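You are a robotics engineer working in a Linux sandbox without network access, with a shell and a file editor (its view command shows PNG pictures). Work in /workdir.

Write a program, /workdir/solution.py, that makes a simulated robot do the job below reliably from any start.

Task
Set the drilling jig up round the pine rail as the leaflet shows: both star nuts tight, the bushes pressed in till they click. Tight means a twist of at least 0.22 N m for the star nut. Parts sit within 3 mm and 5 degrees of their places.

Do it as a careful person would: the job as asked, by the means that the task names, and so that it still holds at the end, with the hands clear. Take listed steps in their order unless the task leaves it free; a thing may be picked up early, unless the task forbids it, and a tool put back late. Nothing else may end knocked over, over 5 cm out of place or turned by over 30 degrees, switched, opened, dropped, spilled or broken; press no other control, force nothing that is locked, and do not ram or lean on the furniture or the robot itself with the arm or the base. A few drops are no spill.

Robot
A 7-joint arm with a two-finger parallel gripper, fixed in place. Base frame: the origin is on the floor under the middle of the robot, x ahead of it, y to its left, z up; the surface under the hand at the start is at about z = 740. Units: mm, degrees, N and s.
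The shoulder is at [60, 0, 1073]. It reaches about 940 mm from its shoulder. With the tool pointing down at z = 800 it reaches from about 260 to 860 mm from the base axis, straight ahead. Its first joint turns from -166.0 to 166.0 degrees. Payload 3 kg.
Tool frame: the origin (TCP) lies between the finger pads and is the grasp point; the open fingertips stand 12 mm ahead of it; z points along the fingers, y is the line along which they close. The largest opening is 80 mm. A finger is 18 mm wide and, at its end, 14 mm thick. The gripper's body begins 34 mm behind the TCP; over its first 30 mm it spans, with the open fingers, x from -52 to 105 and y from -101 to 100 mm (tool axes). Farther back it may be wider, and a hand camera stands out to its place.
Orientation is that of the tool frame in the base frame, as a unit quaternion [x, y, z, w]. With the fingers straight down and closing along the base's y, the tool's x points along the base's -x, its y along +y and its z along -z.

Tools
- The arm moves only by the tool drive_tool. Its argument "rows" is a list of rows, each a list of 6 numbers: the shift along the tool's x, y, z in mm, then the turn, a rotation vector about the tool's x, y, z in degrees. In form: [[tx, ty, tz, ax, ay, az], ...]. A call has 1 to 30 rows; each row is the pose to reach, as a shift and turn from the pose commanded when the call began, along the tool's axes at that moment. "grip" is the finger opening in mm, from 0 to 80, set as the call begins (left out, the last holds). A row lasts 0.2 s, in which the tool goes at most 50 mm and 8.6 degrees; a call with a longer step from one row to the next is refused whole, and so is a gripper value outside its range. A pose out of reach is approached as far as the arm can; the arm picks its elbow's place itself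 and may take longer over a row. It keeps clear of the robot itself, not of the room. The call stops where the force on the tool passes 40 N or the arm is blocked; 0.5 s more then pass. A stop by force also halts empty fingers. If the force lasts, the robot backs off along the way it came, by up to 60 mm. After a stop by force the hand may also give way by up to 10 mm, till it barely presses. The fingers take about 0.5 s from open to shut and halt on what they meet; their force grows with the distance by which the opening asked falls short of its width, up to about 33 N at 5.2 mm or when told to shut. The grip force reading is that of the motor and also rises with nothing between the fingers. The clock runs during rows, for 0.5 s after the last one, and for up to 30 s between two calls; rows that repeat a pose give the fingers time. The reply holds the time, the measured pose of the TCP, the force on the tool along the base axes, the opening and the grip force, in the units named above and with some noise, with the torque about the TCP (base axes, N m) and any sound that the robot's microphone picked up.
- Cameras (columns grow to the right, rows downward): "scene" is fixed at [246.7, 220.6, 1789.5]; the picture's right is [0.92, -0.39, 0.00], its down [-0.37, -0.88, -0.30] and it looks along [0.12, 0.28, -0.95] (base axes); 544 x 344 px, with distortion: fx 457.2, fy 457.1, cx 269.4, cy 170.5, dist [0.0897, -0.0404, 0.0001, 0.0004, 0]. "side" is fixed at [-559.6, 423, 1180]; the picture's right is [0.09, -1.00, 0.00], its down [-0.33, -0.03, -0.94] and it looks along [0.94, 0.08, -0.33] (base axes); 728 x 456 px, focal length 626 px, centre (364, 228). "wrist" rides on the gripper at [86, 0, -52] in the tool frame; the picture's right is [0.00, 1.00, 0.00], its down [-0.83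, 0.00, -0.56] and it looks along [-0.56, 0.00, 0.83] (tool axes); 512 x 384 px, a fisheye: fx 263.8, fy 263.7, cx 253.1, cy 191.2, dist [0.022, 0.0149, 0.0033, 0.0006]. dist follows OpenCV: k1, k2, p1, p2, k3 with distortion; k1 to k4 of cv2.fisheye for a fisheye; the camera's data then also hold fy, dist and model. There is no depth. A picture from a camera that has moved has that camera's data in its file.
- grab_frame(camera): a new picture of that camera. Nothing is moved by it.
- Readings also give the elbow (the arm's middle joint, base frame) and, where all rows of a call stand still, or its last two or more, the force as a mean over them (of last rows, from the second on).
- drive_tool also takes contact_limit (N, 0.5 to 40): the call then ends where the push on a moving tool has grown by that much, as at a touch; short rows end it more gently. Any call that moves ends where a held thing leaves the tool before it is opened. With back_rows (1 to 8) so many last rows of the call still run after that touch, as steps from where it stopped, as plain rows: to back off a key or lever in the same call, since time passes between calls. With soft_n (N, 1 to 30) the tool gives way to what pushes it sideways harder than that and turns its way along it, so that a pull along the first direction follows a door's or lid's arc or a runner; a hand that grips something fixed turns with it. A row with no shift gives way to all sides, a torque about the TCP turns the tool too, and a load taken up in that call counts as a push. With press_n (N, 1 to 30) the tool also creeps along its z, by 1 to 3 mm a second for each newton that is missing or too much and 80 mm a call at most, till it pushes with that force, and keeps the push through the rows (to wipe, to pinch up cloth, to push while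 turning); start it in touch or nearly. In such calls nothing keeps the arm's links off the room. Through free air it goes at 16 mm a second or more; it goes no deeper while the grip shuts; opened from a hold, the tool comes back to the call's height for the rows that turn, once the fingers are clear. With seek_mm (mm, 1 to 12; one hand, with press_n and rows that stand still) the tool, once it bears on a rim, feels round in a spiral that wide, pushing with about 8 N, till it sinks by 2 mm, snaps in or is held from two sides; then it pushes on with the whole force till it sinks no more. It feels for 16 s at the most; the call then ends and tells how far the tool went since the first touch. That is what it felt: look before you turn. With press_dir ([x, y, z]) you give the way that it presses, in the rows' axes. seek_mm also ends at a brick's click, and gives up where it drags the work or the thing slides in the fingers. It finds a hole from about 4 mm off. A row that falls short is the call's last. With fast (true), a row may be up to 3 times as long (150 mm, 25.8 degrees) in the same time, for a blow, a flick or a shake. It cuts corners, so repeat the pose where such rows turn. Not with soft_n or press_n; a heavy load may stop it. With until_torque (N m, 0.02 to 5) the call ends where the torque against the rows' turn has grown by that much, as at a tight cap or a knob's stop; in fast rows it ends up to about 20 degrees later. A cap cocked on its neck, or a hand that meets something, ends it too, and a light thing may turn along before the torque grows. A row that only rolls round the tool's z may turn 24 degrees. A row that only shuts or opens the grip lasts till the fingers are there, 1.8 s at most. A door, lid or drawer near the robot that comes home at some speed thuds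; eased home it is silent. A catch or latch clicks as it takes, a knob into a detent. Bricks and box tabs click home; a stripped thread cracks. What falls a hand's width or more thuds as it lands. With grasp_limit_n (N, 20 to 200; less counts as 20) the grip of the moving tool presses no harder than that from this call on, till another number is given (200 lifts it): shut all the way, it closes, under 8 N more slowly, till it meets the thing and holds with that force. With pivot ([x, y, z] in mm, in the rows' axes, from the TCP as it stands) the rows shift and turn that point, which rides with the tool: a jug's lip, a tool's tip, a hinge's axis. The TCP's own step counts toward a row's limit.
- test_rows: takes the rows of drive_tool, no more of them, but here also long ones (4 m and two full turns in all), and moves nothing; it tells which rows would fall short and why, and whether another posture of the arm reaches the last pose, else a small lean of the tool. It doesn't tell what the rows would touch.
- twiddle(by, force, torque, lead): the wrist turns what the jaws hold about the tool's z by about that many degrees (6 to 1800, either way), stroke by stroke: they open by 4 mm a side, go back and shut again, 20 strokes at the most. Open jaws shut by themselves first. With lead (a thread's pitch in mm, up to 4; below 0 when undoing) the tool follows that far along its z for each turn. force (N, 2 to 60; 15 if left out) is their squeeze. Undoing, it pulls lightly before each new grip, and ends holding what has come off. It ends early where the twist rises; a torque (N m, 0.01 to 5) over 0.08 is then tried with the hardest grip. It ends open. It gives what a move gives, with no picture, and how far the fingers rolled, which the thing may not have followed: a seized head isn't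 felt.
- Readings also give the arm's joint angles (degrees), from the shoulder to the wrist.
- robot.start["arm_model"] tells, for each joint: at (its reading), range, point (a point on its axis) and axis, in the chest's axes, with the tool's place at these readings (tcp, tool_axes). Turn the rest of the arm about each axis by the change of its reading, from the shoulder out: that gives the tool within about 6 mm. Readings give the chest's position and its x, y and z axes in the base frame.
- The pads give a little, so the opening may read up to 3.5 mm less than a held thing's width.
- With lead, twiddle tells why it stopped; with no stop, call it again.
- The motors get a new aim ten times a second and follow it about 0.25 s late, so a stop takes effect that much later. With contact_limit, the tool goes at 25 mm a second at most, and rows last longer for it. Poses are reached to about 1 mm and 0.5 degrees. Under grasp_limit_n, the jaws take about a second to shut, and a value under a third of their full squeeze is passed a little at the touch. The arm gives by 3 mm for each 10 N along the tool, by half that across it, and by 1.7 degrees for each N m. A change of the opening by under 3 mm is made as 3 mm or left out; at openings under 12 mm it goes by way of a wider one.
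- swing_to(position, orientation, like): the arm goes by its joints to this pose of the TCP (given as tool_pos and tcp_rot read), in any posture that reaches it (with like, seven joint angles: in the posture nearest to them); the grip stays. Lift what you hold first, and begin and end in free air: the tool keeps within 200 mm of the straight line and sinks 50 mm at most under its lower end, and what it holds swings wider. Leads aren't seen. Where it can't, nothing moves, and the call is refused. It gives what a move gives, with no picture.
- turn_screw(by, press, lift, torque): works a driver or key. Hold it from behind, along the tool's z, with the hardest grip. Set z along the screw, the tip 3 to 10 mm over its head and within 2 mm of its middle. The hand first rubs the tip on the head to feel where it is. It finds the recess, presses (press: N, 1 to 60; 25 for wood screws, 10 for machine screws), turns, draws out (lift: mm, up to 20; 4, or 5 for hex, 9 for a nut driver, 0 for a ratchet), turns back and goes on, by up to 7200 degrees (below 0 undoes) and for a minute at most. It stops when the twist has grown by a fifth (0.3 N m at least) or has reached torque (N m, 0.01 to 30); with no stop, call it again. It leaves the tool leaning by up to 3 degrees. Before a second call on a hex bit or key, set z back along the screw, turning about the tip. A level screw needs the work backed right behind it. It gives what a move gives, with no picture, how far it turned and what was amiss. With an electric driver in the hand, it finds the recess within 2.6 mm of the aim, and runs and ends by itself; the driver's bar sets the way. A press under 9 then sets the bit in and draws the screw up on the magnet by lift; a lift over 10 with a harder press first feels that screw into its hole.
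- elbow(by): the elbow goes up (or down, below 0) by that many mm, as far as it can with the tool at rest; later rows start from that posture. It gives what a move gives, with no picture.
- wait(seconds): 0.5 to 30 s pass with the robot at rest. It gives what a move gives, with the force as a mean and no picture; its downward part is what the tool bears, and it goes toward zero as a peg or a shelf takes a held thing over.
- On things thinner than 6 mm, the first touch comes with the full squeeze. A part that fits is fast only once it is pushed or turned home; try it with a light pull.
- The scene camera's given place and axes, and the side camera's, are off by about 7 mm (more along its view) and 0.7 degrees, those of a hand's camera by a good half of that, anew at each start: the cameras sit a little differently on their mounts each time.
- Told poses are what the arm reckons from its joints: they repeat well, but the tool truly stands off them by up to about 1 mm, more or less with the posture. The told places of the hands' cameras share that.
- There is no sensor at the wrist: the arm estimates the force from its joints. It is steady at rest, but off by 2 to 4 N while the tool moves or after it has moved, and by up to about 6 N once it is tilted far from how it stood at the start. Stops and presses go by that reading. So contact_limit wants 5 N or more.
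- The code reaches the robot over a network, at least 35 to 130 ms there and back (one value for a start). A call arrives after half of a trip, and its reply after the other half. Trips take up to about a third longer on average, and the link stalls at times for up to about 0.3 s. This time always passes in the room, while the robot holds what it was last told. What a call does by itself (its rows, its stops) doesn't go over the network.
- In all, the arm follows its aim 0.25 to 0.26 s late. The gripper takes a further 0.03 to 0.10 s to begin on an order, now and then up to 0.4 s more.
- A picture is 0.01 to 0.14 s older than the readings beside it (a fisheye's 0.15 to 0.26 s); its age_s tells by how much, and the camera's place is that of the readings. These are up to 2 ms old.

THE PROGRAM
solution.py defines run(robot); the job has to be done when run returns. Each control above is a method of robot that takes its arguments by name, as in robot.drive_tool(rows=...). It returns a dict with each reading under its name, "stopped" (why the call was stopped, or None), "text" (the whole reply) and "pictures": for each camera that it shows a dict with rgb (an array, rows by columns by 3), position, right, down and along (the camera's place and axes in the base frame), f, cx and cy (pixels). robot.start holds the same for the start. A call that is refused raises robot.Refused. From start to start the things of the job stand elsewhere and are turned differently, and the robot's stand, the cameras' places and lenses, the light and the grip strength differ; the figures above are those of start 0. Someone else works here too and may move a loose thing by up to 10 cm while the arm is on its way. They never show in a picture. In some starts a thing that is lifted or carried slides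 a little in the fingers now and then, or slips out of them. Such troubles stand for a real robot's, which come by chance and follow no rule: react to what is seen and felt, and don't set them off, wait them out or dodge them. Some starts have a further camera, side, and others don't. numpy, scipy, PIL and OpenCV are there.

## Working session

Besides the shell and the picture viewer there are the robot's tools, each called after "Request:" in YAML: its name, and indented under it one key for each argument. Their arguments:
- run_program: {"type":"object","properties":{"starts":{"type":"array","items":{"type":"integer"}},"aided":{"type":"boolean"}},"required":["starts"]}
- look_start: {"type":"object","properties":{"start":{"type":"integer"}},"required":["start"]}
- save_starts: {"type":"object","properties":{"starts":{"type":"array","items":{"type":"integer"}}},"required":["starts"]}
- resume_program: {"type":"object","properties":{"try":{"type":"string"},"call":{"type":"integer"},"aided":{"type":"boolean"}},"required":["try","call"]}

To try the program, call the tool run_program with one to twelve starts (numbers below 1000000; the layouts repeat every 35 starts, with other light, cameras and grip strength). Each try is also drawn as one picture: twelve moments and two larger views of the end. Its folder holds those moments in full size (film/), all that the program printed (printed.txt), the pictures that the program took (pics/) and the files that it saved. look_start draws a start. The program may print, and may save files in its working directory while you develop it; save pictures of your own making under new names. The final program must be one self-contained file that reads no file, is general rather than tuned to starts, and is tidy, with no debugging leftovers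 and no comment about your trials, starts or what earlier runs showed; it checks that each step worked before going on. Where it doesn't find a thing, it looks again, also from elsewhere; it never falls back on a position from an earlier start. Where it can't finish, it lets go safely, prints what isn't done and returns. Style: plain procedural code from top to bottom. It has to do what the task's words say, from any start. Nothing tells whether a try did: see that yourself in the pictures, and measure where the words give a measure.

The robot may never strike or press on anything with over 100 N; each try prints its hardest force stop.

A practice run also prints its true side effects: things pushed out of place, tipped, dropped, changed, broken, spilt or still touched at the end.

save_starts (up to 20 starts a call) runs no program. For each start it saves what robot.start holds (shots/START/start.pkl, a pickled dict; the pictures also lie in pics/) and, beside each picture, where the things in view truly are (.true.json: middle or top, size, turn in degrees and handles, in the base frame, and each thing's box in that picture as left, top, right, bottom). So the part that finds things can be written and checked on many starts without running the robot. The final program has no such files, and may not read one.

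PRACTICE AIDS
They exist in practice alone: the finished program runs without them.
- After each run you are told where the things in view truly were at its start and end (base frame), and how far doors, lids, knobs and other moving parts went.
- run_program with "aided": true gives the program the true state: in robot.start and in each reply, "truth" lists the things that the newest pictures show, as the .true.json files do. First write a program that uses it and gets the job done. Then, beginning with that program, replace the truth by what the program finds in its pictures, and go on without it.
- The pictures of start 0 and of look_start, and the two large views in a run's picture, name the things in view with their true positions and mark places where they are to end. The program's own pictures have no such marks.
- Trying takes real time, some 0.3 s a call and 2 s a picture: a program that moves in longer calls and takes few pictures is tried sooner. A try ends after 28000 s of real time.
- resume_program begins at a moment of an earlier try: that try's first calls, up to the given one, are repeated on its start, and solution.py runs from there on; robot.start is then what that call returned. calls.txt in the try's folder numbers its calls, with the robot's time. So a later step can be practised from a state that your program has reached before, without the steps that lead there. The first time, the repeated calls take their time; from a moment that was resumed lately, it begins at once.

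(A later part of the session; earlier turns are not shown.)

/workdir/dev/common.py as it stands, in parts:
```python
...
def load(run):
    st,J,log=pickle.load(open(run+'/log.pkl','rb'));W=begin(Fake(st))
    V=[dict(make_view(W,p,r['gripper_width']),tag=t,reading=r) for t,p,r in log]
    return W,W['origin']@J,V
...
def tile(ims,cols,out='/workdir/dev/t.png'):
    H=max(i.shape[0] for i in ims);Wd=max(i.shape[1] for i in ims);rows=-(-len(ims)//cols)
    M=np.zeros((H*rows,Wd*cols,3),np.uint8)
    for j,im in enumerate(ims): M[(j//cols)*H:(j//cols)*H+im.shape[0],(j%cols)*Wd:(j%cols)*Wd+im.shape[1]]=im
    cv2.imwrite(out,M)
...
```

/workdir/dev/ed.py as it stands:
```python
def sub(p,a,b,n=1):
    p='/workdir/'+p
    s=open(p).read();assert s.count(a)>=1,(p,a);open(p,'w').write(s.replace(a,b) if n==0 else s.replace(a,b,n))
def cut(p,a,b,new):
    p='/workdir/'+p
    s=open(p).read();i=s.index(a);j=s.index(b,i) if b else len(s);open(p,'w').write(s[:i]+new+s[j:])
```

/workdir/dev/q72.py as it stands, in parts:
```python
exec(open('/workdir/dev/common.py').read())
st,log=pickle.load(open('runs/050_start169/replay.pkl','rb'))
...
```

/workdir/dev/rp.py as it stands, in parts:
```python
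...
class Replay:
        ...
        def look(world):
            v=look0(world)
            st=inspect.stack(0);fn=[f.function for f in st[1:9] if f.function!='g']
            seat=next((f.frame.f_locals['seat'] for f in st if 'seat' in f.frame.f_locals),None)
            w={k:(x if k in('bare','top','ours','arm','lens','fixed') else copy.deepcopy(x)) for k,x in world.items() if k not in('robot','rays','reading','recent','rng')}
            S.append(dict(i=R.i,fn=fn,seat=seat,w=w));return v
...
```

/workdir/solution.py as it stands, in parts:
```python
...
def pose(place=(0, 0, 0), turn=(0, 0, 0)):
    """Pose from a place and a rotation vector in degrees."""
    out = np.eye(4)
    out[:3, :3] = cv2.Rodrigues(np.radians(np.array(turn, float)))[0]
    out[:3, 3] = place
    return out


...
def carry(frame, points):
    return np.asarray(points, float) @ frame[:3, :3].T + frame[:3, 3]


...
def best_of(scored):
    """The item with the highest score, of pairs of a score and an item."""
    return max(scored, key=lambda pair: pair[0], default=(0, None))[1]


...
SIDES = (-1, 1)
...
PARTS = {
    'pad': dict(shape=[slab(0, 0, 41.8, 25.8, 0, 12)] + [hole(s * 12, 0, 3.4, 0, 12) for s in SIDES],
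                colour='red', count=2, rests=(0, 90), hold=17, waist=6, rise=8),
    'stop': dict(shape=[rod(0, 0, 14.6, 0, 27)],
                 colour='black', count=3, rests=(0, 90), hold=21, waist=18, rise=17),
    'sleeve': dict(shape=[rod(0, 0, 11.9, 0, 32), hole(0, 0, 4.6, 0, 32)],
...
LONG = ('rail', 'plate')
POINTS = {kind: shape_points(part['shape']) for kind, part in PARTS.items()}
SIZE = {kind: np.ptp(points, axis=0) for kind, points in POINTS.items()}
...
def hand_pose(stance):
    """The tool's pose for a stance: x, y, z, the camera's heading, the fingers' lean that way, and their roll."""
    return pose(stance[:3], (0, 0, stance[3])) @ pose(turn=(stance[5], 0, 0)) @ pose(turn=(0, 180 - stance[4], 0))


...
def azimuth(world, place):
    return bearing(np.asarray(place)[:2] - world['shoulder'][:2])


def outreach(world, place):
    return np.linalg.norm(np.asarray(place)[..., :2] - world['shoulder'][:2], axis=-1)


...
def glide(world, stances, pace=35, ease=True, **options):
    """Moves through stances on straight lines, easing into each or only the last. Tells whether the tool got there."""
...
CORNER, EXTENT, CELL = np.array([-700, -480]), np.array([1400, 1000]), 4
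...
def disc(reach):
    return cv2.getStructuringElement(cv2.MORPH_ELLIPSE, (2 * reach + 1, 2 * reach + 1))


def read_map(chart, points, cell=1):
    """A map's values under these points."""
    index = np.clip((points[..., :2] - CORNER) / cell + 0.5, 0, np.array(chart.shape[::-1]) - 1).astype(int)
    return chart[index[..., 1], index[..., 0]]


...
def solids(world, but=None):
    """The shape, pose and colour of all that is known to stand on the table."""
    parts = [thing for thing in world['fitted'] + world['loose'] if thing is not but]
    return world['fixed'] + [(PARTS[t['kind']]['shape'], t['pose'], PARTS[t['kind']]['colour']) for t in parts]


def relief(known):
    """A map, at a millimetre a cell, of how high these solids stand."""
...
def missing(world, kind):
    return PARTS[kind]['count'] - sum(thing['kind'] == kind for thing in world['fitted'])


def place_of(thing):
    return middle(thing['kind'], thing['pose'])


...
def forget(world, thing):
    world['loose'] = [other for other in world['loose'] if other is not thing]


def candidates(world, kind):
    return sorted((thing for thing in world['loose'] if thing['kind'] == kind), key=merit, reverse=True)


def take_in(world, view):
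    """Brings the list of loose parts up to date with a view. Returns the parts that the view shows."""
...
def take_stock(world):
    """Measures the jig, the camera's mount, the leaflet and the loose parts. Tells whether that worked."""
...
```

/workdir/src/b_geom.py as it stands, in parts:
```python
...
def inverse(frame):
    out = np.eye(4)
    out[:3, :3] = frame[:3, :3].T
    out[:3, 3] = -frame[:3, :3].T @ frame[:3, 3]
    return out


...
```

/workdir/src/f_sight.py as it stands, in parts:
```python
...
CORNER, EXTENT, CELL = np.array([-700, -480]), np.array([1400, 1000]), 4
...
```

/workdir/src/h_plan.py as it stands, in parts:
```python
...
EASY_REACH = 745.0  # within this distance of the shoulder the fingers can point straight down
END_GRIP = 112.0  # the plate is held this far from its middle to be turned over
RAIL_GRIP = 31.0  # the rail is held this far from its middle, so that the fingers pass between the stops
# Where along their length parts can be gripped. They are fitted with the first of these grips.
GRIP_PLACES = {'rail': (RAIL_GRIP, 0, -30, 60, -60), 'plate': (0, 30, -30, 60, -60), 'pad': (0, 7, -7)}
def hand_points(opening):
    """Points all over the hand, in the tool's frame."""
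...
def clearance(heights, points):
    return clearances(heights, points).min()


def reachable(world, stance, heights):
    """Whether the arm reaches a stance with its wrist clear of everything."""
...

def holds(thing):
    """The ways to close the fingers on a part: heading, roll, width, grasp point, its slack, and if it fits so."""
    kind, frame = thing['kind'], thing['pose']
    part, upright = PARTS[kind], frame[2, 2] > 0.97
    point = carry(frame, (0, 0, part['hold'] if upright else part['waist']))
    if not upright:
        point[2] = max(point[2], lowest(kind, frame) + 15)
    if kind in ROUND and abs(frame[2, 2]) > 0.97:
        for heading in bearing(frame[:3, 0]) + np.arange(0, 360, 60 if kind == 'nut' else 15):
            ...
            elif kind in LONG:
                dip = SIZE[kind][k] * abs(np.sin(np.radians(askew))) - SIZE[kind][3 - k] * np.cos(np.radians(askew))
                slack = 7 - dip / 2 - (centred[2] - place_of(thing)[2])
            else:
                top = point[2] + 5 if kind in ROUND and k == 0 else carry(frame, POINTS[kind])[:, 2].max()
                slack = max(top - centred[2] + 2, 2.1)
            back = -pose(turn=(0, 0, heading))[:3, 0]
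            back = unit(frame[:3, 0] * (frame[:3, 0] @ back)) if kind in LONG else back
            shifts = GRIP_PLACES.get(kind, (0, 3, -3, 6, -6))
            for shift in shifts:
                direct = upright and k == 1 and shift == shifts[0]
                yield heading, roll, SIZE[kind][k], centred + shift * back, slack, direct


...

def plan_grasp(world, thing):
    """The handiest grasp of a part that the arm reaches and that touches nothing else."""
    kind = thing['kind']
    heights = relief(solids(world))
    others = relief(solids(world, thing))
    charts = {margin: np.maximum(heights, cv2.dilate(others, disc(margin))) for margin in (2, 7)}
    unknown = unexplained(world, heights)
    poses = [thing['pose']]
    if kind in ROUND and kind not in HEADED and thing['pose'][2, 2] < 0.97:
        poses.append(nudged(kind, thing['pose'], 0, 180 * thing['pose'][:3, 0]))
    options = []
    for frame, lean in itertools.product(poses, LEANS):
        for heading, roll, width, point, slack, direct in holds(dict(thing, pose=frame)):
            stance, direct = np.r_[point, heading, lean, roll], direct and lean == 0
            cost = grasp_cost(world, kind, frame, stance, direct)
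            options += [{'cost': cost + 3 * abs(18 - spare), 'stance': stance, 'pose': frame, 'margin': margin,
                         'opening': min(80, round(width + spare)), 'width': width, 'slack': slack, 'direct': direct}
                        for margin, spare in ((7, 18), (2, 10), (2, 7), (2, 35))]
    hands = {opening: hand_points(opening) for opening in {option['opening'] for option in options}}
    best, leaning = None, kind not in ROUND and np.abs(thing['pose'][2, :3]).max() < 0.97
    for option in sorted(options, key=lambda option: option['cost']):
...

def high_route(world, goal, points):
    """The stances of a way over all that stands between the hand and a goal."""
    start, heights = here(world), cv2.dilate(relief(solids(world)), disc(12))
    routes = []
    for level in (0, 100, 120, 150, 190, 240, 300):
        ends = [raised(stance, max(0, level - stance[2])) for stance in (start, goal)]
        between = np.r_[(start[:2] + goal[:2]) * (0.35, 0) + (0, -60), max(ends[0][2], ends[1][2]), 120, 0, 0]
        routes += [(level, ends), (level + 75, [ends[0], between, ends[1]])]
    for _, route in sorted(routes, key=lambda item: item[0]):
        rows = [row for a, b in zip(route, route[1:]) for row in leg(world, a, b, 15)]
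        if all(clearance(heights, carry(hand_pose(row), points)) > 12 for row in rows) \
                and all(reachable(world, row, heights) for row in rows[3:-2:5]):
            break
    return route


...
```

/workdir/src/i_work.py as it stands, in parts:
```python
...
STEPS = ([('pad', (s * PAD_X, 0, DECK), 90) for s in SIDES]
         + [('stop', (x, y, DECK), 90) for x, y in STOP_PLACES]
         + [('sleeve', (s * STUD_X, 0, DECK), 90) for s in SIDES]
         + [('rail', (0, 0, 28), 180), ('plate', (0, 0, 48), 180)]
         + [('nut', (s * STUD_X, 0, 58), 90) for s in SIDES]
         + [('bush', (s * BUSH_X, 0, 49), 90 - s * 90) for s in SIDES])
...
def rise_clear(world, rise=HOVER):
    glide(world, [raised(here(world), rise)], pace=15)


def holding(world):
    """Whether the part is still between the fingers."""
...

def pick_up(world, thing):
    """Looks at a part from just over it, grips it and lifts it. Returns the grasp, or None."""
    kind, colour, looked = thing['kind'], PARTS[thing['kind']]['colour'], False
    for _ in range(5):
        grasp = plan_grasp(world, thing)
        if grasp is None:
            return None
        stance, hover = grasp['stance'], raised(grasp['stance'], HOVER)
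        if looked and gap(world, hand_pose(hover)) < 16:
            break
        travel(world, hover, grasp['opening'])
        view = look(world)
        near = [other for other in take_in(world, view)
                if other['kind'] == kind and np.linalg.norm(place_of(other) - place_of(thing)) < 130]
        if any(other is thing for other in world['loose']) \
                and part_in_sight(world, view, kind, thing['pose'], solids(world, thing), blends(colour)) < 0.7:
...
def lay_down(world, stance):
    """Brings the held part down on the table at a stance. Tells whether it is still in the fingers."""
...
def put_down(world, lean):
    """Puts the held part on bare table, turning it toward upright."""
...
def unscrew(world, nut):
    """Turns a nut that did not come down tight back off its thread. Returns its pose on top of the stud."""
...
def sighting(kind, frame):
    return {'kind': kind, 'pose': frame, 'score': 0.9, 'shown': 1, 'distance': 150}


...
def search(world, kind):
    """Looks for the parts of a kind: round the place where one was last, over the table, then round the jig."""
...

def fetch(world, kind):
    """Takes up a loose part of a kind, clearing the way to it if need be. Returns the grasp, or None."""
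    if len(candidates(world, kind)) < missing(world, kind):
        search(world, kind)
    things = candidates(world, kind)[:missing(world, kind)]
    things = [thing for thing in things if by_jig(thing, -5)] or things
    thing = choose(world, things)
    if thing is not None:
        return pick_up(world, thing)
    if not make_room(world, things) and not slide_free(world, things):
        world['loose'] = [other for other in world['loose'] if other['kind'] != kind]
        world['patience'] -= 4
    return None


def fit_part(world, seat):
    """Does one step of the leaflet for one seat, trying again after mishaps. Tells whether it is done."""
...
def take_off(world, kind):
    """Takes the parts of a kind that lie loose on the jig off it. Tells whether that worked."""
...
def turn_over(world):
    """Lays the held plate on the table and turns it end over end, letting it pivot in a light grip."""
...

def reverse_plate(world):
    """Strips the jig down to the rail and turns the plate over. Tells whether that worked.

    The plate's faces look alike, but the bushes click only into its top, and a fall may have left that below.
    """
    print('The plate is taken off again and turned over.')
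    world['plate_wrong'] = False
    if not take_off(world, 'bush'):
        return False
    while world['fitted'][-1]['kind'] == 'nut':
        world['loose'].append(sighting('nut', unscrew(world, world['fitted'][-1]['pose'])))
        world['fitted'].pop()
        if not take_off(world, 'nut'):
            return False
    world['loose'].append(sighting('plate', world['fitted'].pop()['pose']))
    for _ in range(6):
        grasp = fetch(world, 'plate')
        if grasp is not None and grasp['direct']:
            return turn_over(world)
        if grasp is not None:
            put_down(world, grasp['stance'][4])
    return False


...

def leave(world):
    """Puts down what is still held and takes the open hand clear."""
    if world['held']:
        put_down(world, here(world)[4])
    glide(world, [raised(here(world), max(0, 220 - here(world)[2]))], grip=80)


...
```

View /workdir/dev/t.png

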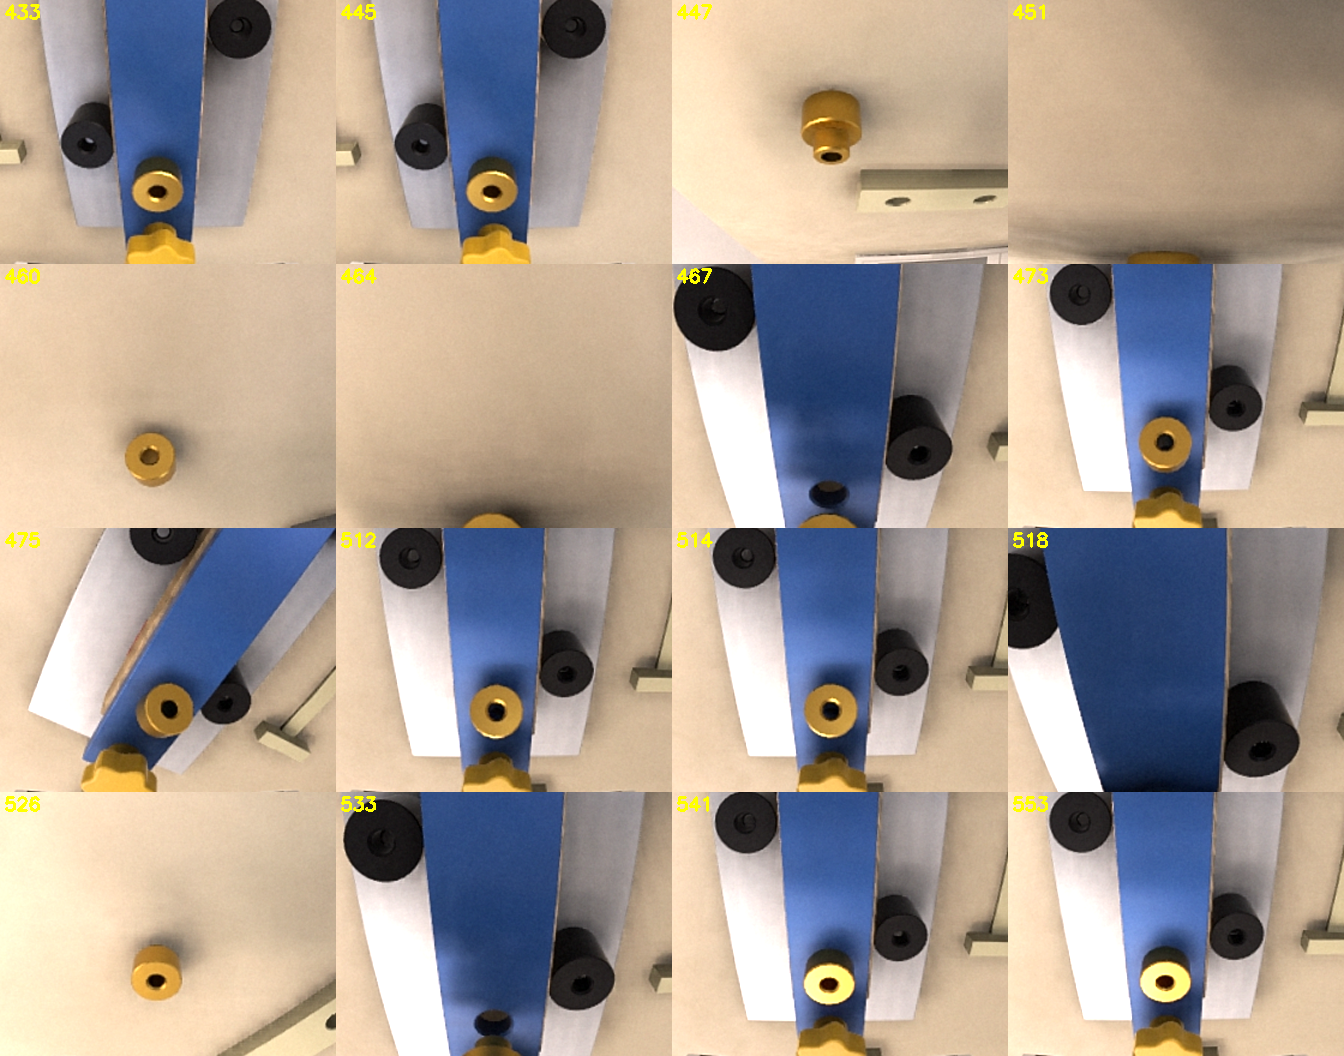

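```bash
cd /workdir && cp -r src /tmp/src_051 && python3 - <<'E'
exec(open('dev/ed.py').read())
H='src/h_plan.py';I='src/i_work.py'
sub(H,"RAIL_GRIP = 31.0","RAKE_GRIP = 60.0  # the plate is held this far from its middle to sweep a far part in\nRAIL_GRIP = 31.0")
sub(H,"def holds(thing):","def holds(thing, shifts):")
sub(H,"            shifts = GRIP_PLACES.get(kind, (0, 3, -3, 6, -6))\n","")
sub(H,"def plan_grasp(world, thing):","def plan_grasp(world, thing, shifts=None):")
sub(H,"""    kind = thing['kind']
    heights = relief(solids(world))
    others""","""    kind = thing['kind']
    shifts = shifts or GRIP_PLACES.get(kind, (0, 3, -3, 6, -6))
    heights = relief(solids(world))
    others""")
sub(H,"holds(dict(thing, pose=frame))","holds(dict(thing, pose=frame), shifts)")
sub(H,"def high_route(",'''def plan_rake(world, thing):
    """The stances that set the held plate down beside a far part and swing it round to sweep the part in. Or None."""
    place, outline = place_of(thing) * (1, 1, 0), carry(thing['pose'], POINTS[thing['kind']])
    blade = np.vstack([carry(world['held']['pose'], POINTS['plate'] * (1, wide, 1)) for wide in (0, 1)])
    points, aside = np.vstack([blade, hand_points(world['opening'])]), SIZE['plate'][1] / 2 + 9
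    heights, others = (cv2.dilate(relief(solids(world, but)), disc(5)) for but in (None, thing))
    walls = cv2.dilate(relief(solids(dict(world, loose=[]))), disc(12))
    options = []
    for side, angle, short in itertools.product(SIDES, range(-10, 80, 4), (12, 40)):
        heading = azimuth(world, place) + side * angle
        spread = np.max(-side * (outline - place) @ pose(turn=(0, 0, heading))[:3, 1])
        pivot = carry(pose(place, (0, 0, heading)),
                      (blade[:, 0].min() + short, -side * (spread + aside), blade[:, 2].max() + 2))
        way, bumps = [], 0
        for turn in range(0, 100, 2):
            way.append(np.r_[pivot, heading + side * turn, 0, 0])
            swung = carry(hand_pose(way[-1]), points)
            swept = carry(pose(pivot, (0, 0, side * turn)) @ pose(-pivot), outline)
            if clearance(walls if turn else heights, swung) < 0 or read_map(walls, swept).any() \\
                    or not read_map(world['ours'], swung[:len(blade)], CELL).all():
                break
            bumps += clearance(others, np.vstack([swung, swept + (0, 0, 1)])) < 0
            if turn > 10 and outreach(world, swept).mean() < FAR_REACH:
                if all(reachable(world, stance, walls) for stance in (way[0], way[-1])):
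                    options.append((-turn - 5 * bumps, way))
                break
    return best_of(options)


def high_route(''')
sub(H,"END_GRIP = 112.0","FAR_REACH = 855.0  # and within this distance they reach the table when they lean\nEND_GRIP = 112.0")
sub(I,"def pick_up(world, thing):","def pick_up(world, thing, shifts=None):")
sub(I,"        grasp = plan_grasp(world, thing)\n        if grasp is None:\n            return None\n        stance, hover","        grasp = plan_grasp(world, thing, shifts)\n        if grasp is None:\n            return None\n        stance, hover")
sub(I,"def fetch(world, kind):","def fetch(world, kind, shifts=None):")
sub(I,"        return pick_up(world, thing)\n","        return pick_up(world, thing, shifts)\n")
cut(I,"def reverse_plate(world):","def leave(world):",'''def take_plate(world, grip):
    """Takes up the plate this far from its middle, stripping the jig down to it first. Tells whether that worked."""
    if missing(world, 'bush') < PARTS['bush']['count'] or not (missing(world, 'plate') or take_off(world, 'bush')):
        return False
    while not missing(world, 'plate'):
        last = world['fitted'][-1]
        frame = unscrew(world, last['pose']) if last['kind'] == 'nut' else last['pose']
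        world['loose'].append(sighting(world['fitted'].pop()['kind'], frame))
        if last['kind'] == 'nut' and not take_off(world, 'nut'):
            return False
    for _ in range(6):
        grasp = fetch(world, 'plate', (grip,) if grip else None)
        if grasp is not None and grasp['direct']:
            return True
        if grasp is not None:
            put_down(world, grasp['stance'][4])
    return False


def reverse_plate(world):
    """Takes the plate off again and turns it over. Tells whether that worked.

    The plate's faces look alike, but the bushes click only into its top, and a fall may have left that below.
    """
    print('The plate is taken off again and turned over.')
    world['plate_wrong'] = False
    return take_plate(world, 0) and turn_over(world)


def rake_in(world, kind):
    """Sweeps a small part that lies out of reach nearer, with the plate. Tells whether that was tried."""
    search(world, kind)
    far = [thing for thing in candidates(world, kind) if outreach(world, place_of(thing)) > FAR_REACH]
    if kind in LONG or not far or not take_plate(world, RAKE_GRIP):
        return False
    way = plan_rake(world, far[0])
    if way and lay_down(world, way[0]):
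        print('The', kind, 'lies out of reach and is swept in with the plate.')
        glide(world, way[1:] + way[-2:-5:-1], ease=False, contact_limit=15)
        rise_clear(world)
        world['recent'] = []
        take_in(world, look(world))
    if holding(world):
        put_down(world, 0)
    world['lost'] = place_of(far[0])[:2]
    forget(world, far[0])
    return way is not None


def assemble(world):
    """Finds the jig and goes through the leaflet's steps for as long as they work."""
    if not (take_stock(world) or take_stock(world)):
        print('The jig was not found.')
        return
    for _ in range(4):
        if all(fit_part(world, seat) for seat in STEPS[len(world['fitted']):]):
            return
        if not (reverse_plate(world) if world['plate_wrong'] else rake_in(world, STEPS[len(world['fitted'])][0])):
            return


''')
E
awk 'length>120' src/*.py
cat > dev/q73.py <<'E'
# world after take_stock for logged runs
exec(open('/workdir/dev/rp.py').read())
class Stop(BaseException): pass
for run in sorted(sum([glob.glob(f'/workdir/runs/{r}_*') for r in ('048','049','050')],[]))[int(sys.argv[1])::2]:
    if os.path.exists(run+'/stock.pkl'): continue
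    start,log=pickle.load(open(run+'/replay.pkl','rb'))
    G={'print':lambda *a:None};exec(open(run+'/solution.py').read(),G);R=Replay(start,log)
    w=G['begin'](R);G['take_stock'](w)
    pickle.dump({k:v for k,v in w.items() if k not in('robot','rays','recent')},open(run+'/stock.pkl','wb'))
E
(OMP_NUM_THREADS=1 python3 dev/q73.py 0 & OMP_NUM_THREADS=1 python3 dev/q73.py 1; wait); ls runs/*/stock.pkl | wc -l
```

```text
36
```

```bash
cd /workdir && python3 - <<'E'
exec(open('dev/ed.py').read())
sub('src/i_work.py',"fetch(world, 'plate', (grip,) if grip else None)","fetch(world, 'plate', (grip, *GRIP_PLACES['plate']))")
E
cat > dev/q74.py <<'E'
exec(open('/workdir/dev/common.py').read())
rng=np.random.default_rng(int(sys.argv[1]));ok=tot=0;ims=[]
for f in sorted(glob.glob('/workdir/runs/*/stock.pkl'))[int(sys.argv[1])::2]:
    w0=pickle.load(open(f,'rb'))
    for t in w0['loose']:
        if t['kind'] in LONG or outreach(w0,place_of(t))<810: continue
        for k in range(40):
            sh=rng.uniform(50,100)*pose(turn=(0,0,rng.uniform(0,360)))[:3,0]
            m=dict(t,pose=pose(sh)@t['pose'])
            if outreach(w0,place_of(m))>900 and not read_map(cv2.dilate(relief(solids(w0,t)),disc(8)),carry(m['pose'],POINTS[m['kind']])).any() and read_map(w0['ours'],place_of(m),CELL): break
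        else: continue
        order=list(PARTS);idx=order.index(t['kind'])
        w=dict(w0,loose=[o for o in w0['loose'] if order.index(o['kind'])>idx and o['kind']!='plate']+[m],opening=40,
               fitted=[{'kind':k,'pose':pose(p)} for k,p,_ in STEPS if order.index(k)<idx and k!='plate'])
        w['held']={'kind':'plate','pose':inverse(hand_pose(np.r_[0,0,13.5,0,0,0]))@pose((RAKE_GRIP,0,0))}
        t0=time.time();way=plan_rake(w,m);tot+=1;ok+=way is not None
        print(f[14:26],t['kind'],place_of(m)[:2].round(),round(outreach(w,place_of(m))),None if way is None else (len(way)*2-2,round(outreach(w,way[0]))),round(time.time()-t0,1),flush=True)
        im=cv2.cvtColor((np.clip(relief(solids(w))*4+40*(relief(solids(w))>0),0,255)+30*cv2.resize(w['ours'],None,fx=4,fy=4,interpolation=0)).clip(0,255).astype(np.uint8),cv2.COLOR_GRAY2BGR)
        cv2.circle(im,tuple((place_of(m)[:2]-CORNER).astype(int)),20,(0,0,255),2)
        for s,c in ((way[0],(0,255,0)),(way[-1],(255,128,0))) if way else ():
            for p in carry(hand_pose(s)@w['held']['pose'],POINTS['plate']): cv2.circle(im,tuple((p[:2]-CORNER).astype(int)),1,c,-1)
        ims.append(cv2.resize(im[::-1][60:640,100:1300],None,fx=.33,fy=.33,interpolation=cv2.INTER_AREA))
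print(ok,tot);tile(ims,4,f'/workdir/dev/t{sys.argv[1]}.png')
E
(OMP_NUM_THREADS=1 python3 dev/q74.py 0 > /tmp/a.txt & OMP_NUM_THREADS=1 python3 dev/q74.py 1 >/tmp/b.txt; wait); cat /tmp/a.txt /tmp/b.txt
```

```text
048_start144 stop [171. 332.] 922 None 0.1
048_start144 stop [-420.  127.] 914 None 0.1
048_start144 pad [-329.  237.] 954 None 0.1
048_start148 nut [248. 350.] 918 None 0.1
048_start150 sleeve [-296.  246.] 917 (26, 784) 0.4
048_start152 pad [-327.  297.] 903 (18, 796) 0.3
049_start156 nut [310. 234.] 914 (24, 785) 0.2
049_start156 stop [-213.  225.] 903 (20, 792) 0.2
049_start158 stop [372. 183.] 906 None 0.1
049_start160 pad [-366.  245.] 927 (52, 770) 0.2
050_start174 stop [399. 220.] 920 (28, 788) 0.1
050_start176 stop [-176.  219.] 912 (24, 790) 0.1
050_start176 sleeve [-394.   50.] 905 (20, 792) 0.4
050_start178 nut [198. 243.] 902 None 0.1
8 14
048_start145 stop [397. 152.] 923 None 0.1
048_start153 stop [-390.  250.] 905 (20, 783) 0.2
048_start155 stop [-446.  210.] 957 (48, 793) 0.4
048_start155 pad [-356.  208.] 907 (24, 758) 0.2
049_start157 bush [182. 243.] 902 None 0.2
049_start167 stop [260. 273.] 916 None 0.1
050_start169 stop [285. 235.] 920 (26, 798) 0.1
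050_start169 stop [-453.  143.] 903 (22, 762) 0.3
050_start169 pad [-339.  202.] 907 (42, 723) 0.1
050_start171 stop [370. 317.] 956 None 0.1
050_start175 stop [-250.  240.] 921 (28, 779) 0.3
050_start179 stop [240. 310.] 905 (24, 796) 0.2
050_start179 stop [-438.   97.] 901 (18, 790) 0.1
050_start179 pad [-346.  184.] 917 None 0.1
9 14
```

```bash
cd /workdir && ls && wc -l src/*.py && diff -r /tmp/src_051 src | head -300
```

```text
dev
mk.sh
pics
runs
shots
solution.py
src
src_old
start0
    13 src/a_head.py
   156 src/b_geom.py
    68 src/c_parts.py
   145 src/d_cam.py
   161 src/e_move.py
   398 src/f_sight.py
   151 src/g_survey.py
   353 src/h_plan.py
   545 src/i_work.py
  1990 total
diff -r /tmp/src_051/h_plan.py src/h_plan.py
12a13
> FAR_REACH = 855.0  # and within this distance they reach the table when they lean
13a15
> RAKE_GRIP = 60.0  # the plate is held this far from its middle to sweep a far part in
50c52
< def holds(thing):
---
> def holds(thing, shifts):
81d82
<             shifts = GRIP_PLACES.get(kind, (0, 3, -3, 6, -6))
119c120
< def plan_grasp(world, thing):
---
> def plan_grasp(world, thing, shifts=None):
121a123
>     shifts = shifts or GRIP_PLACES.get(kind, (0, 3, -3, 6, -6))
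131c133
<         for heading, roll, width, point, slack, direct in holds(dict(thing, pose=frame)):
---
>         for heading, roll, width, point, slack, direct in holds(dict(thing, pose=frame), shifts):
270a273,301
> 
> 
> def plan_rake(world, thing):
>     """The stances that set the held plate down beside a far part and swing it round to sweep the part in. Or None."""
>     place, outline = place_of(thing) * (1, 1, 0), carry(thing['pose'], POINTS[thing['kind']])
>     blade = np.vstack([carry(world['held']['pose'], POINTS['plate'] * (1, wide, 1)) for wide in (0, 1)])
>     points, aside = np.vstack([blade, hand_points(world['opening'])]), SIZE['plate'][1] / 2 + 9
>     heights, others = (cv2.dilate(relief(solids(world, but)), disc(5)) for but in (None, thing))
>     walls = cv2.dilate(relief(solids(dict(world, loose=[]))), disc(12))
>     options = []
>     for side, angle, short in itertools.product(SIDES, range(-10, 80, 4), (12, 40)):
>         heading = azimuth(world, place) + side * angle
>         spread = np.max(-side * (outline - place) @ pose(turn=(0, 0, heading))[:3, 1])
>         pivot = carry(pose(place, (0, 0, heading)),
>                       (blade[:, 0].min() + short, -side * (spread + aside), blade[:, 2].max() + 2))
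>         way, bumps = [], 0
>         for turn in range(0, 100, 2):
>             way.append(np.r_[pivot, heading + side * turn, 0, 0])
>             swung = carry(hand_pose(way[-1]), points)
>             swept = carry(pose(pivot, (0, 0, side * turn)) @ pose(-pivot), outline)
>             if clearance(walls if turn else heights, swung) < 0 or read_map(walls, swept).any() \
>                     or not read_map(world['ours'], swung[:len(blade)], CELL).all():
>                 break
>             bumps += clearance(others, np.vstack([swung, swept + (0, 0, 1)])) < 0
>             if turn > 10 and outreach(world, swept).mean() < FAR_REACH:
>                 if all(reachable(world, stance, walls) for stance in (way[0], way[-1])):
>                     options.append((-turn - 5 * bumps, way))
>                 break
>     return best_of(options)
diff -r /tmp/src_051/i_work.py src/i_work.py
83c83
< def pick_up(world, thing):
---
> def pick_up(world, thing, shifts=None):
87c87
<         grasp = plan_grasp(world, thing)
---
>         grasp = plan_grasp(world, thing, shifts)
389c389
< def fetch(world, kind):
---
> def fetch(world, kind, shifts=None):
397c397
<         return pick_up(world, thing)
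---
>         return pick_up(world, thing, shifts)
469,476c469,471
< def reverse_plate(world):
<     """Strips the jig down to the rail and turns the plate over. Tells whether that worked.
< 
<     The plate's faces look alike, but the bushes click only into its top, and a fall may have left that below.
<     """
<     print('The plate is taken off again and turned over.')
<     world['plate_wrong'] = False
<     if not take_off(world, 'bush'):
---
> def take_plate(world, grip):
>     """Takes up the plate this far from its middle, stripping the jig down to it first. Tells whether that worked."""
>     if missing(world, 'bush') < PARTS['bush']['count'] or not (missing(world, 'plate') or take_off(world, 'bush')):
478,481c473,477
<     while world['fitted'][-1]['kind'] == 'nut':
<         world['loose'].append(sighting('nut', unscrew(world, world['fitted'][-1]['pose'])))
<         world['fitted'].pop()
<         if not take_off(world, 'nut'):
---
>     while not missing(world, 'plate'):
>         last = world['fitted'][-1]
>         frame = unscrew(world, last['pose']) if last['kind'] == 'nut' else last['pose']
>         world['loose'].append(sighting(world['fitted'].pop()['kind'], frame))
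>         if last['kind'] == 'nut' and not take_off(world, 'nut'):
483d478
<     world['loose'].append(sighting('plate', world['fitted'].pop()['pose']))
485c480
<         grasp = fetch(world, 'plate')
---
>         grasp = fetch(world, 'plate', (grip, *GRIP_PLACES['plate']))
487c482
<             return turn_over(world)
---
>             return True
492a488,517
> def reverse_plate(world):
>     """Takes the plate off again and turns it over. Tells whether that worked.
> 
>     The plate's faces look alike, but the bushes click only into its top, and a fall may have left that below.
>     """
>     print('The plate is taken off again and turned over.')
>     world['plate_wrong'] = False
>     return take_plate(world, 0) and turn_over(world)
> 
> 
> def rake_in(world, kind):
>     """Sweeps a small part that lies out of reach nearer, with the plate. Tells whether that was tried."""
>     search(world, kind)
>     far = [thing for thing in candidates(world, kind) if outreach(world, place_of(thing)) > FAR_REACH]
>     if kind in LONG or not far or not take_plate(world, RAKE_GRIP):
>         return False
>     way = plan_rake(world, far[0])
>     if way and lay_down(world, way[0]):
>         print('The', kind, 'lies out of reach and is swept in with the plate.')
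>         glide(world, way[1:] + way[-2:-5:-1], ease=False, contact_limit=15)
>         rise_clear(world)
>         world['recent'] = []
>         take_in(world, look(world))
>     if holding(world):
>         put_down(world, 0)
>     world['lost'] = place_of(far[0])[:2]
>     forget(world, far[0])
>     return way is not None
> 
> 
501c526
<         if not (world['plate_wrong'] and reverse_plate(world)):
---
>         if not (reverse_plate(world) if world['plate_wrong'] else rake_in(world, STEPS[len(world['fitted'])][0])):
```

```bash
cd /workdir && cat dev/q74.py && cat mk.sh && ls runs | tail -5
```

```text
exec(open('/workdir/dev/common.py').read())
rng=np.random.default_rng(int(sys.argv[1]));ok=tot=0;ims=[]
for f in sorted(glob.glob('/workdir/runs/*/stock.pkl'))[int(sys.argv[1])::2]:
    w0=pickle.load(open(f,'rb'))
    for t in w0['loose']:
        if t['kind'] in LONG or outreach(w0,place_of(t))<810: continue
        for k in range(40):
            sh=rng.uniform(50,100)*pose(turn=(0,0,rng.uniform(0,360)))[:3,0]
            m=dict(t,pose=pose(sh)@t['pose'])
            if outreach(w0,place_of(m))>900 and not read_map(cv2.dilate(relief(solids(w0,t)),disc(8)),carry(m['pose'],POINTS[m['kind']])).any() and read_map(w0['ours'],place_of(m),CELL): break
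        else: continue
        order=list(PARTS);idx=order.index(t['kind'])
        w=dict(w0,loose=[o for o in w0['loose'] if order.index(o['kind'])>idx and o['kind']!='plate']+[m],opening=40,
               fitted=[{'kind':k,'pose':pose(p)} for k,p,_ in STEPS if order.index(k)<idx and k!='plate'])
        w['held']={'kind':'plate','pose':inverse(hand_pose(np.r_[0,0,13.5,0,0,0]))@pose((RAKE_GRIP,0,0))}
        t0=time.time();way=plan_rake(w,m);tot+=1;ok+=way is not None
        print(f[14:26],t['kind'],place_of(m)[:2].round(),round(outreach(w,place_of(m))),None if way is None else (len(way)*2-2,round(outreach(w,way[0]))),round(time.time()-t0,1),flush=True)
        im=cv2.cvtColor((np.clip(relief(solids(w))*4+40*(relief(solids(w))>0),0,255)+30*cv2.resize(w['ours'],None,fx=4,fy=4,interpolation=0)).clip(0,255).astype(np.uint8),cv2.COLOR_GRAY2BGR)
        cv2.circle(im,tuple((place_of(m)[:2]-CORNER).astype(int)),20,(0,0,255),2)
        for s,c in ((way[0],(0,255,0)),(way[-1],(255,128,0))) if way else ():
            for p in carry(hand_pose(s)@w['held']['pose'],POINTS['plate']): cv2.circle(im,tuple((p[:2]-CORNER).astype(int)),1,c,-1)
        ims.append(cv2.resize(im[::-1][60:640,100:1300],None,fx=.33,fy=.33,interpolation=cv2.INTER_AREA))
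print(ok,tot);tile(ims,4,f'/workdir/dev/t{sys.argv[1]}.png')
#!/bin/sh
cd /workdir
if [ "$1" = clean ]; then cat src/*.py > solution.py; else (cat src/*.py; echo; echo "$1"; cat dev/tail.py) > solution.py; fi
python3 -c "import ast;ast.parse(open('solution.py').read())" && wc -l solution.py
051_start201
051_start204
051_start207
051_start209
051_start212
```

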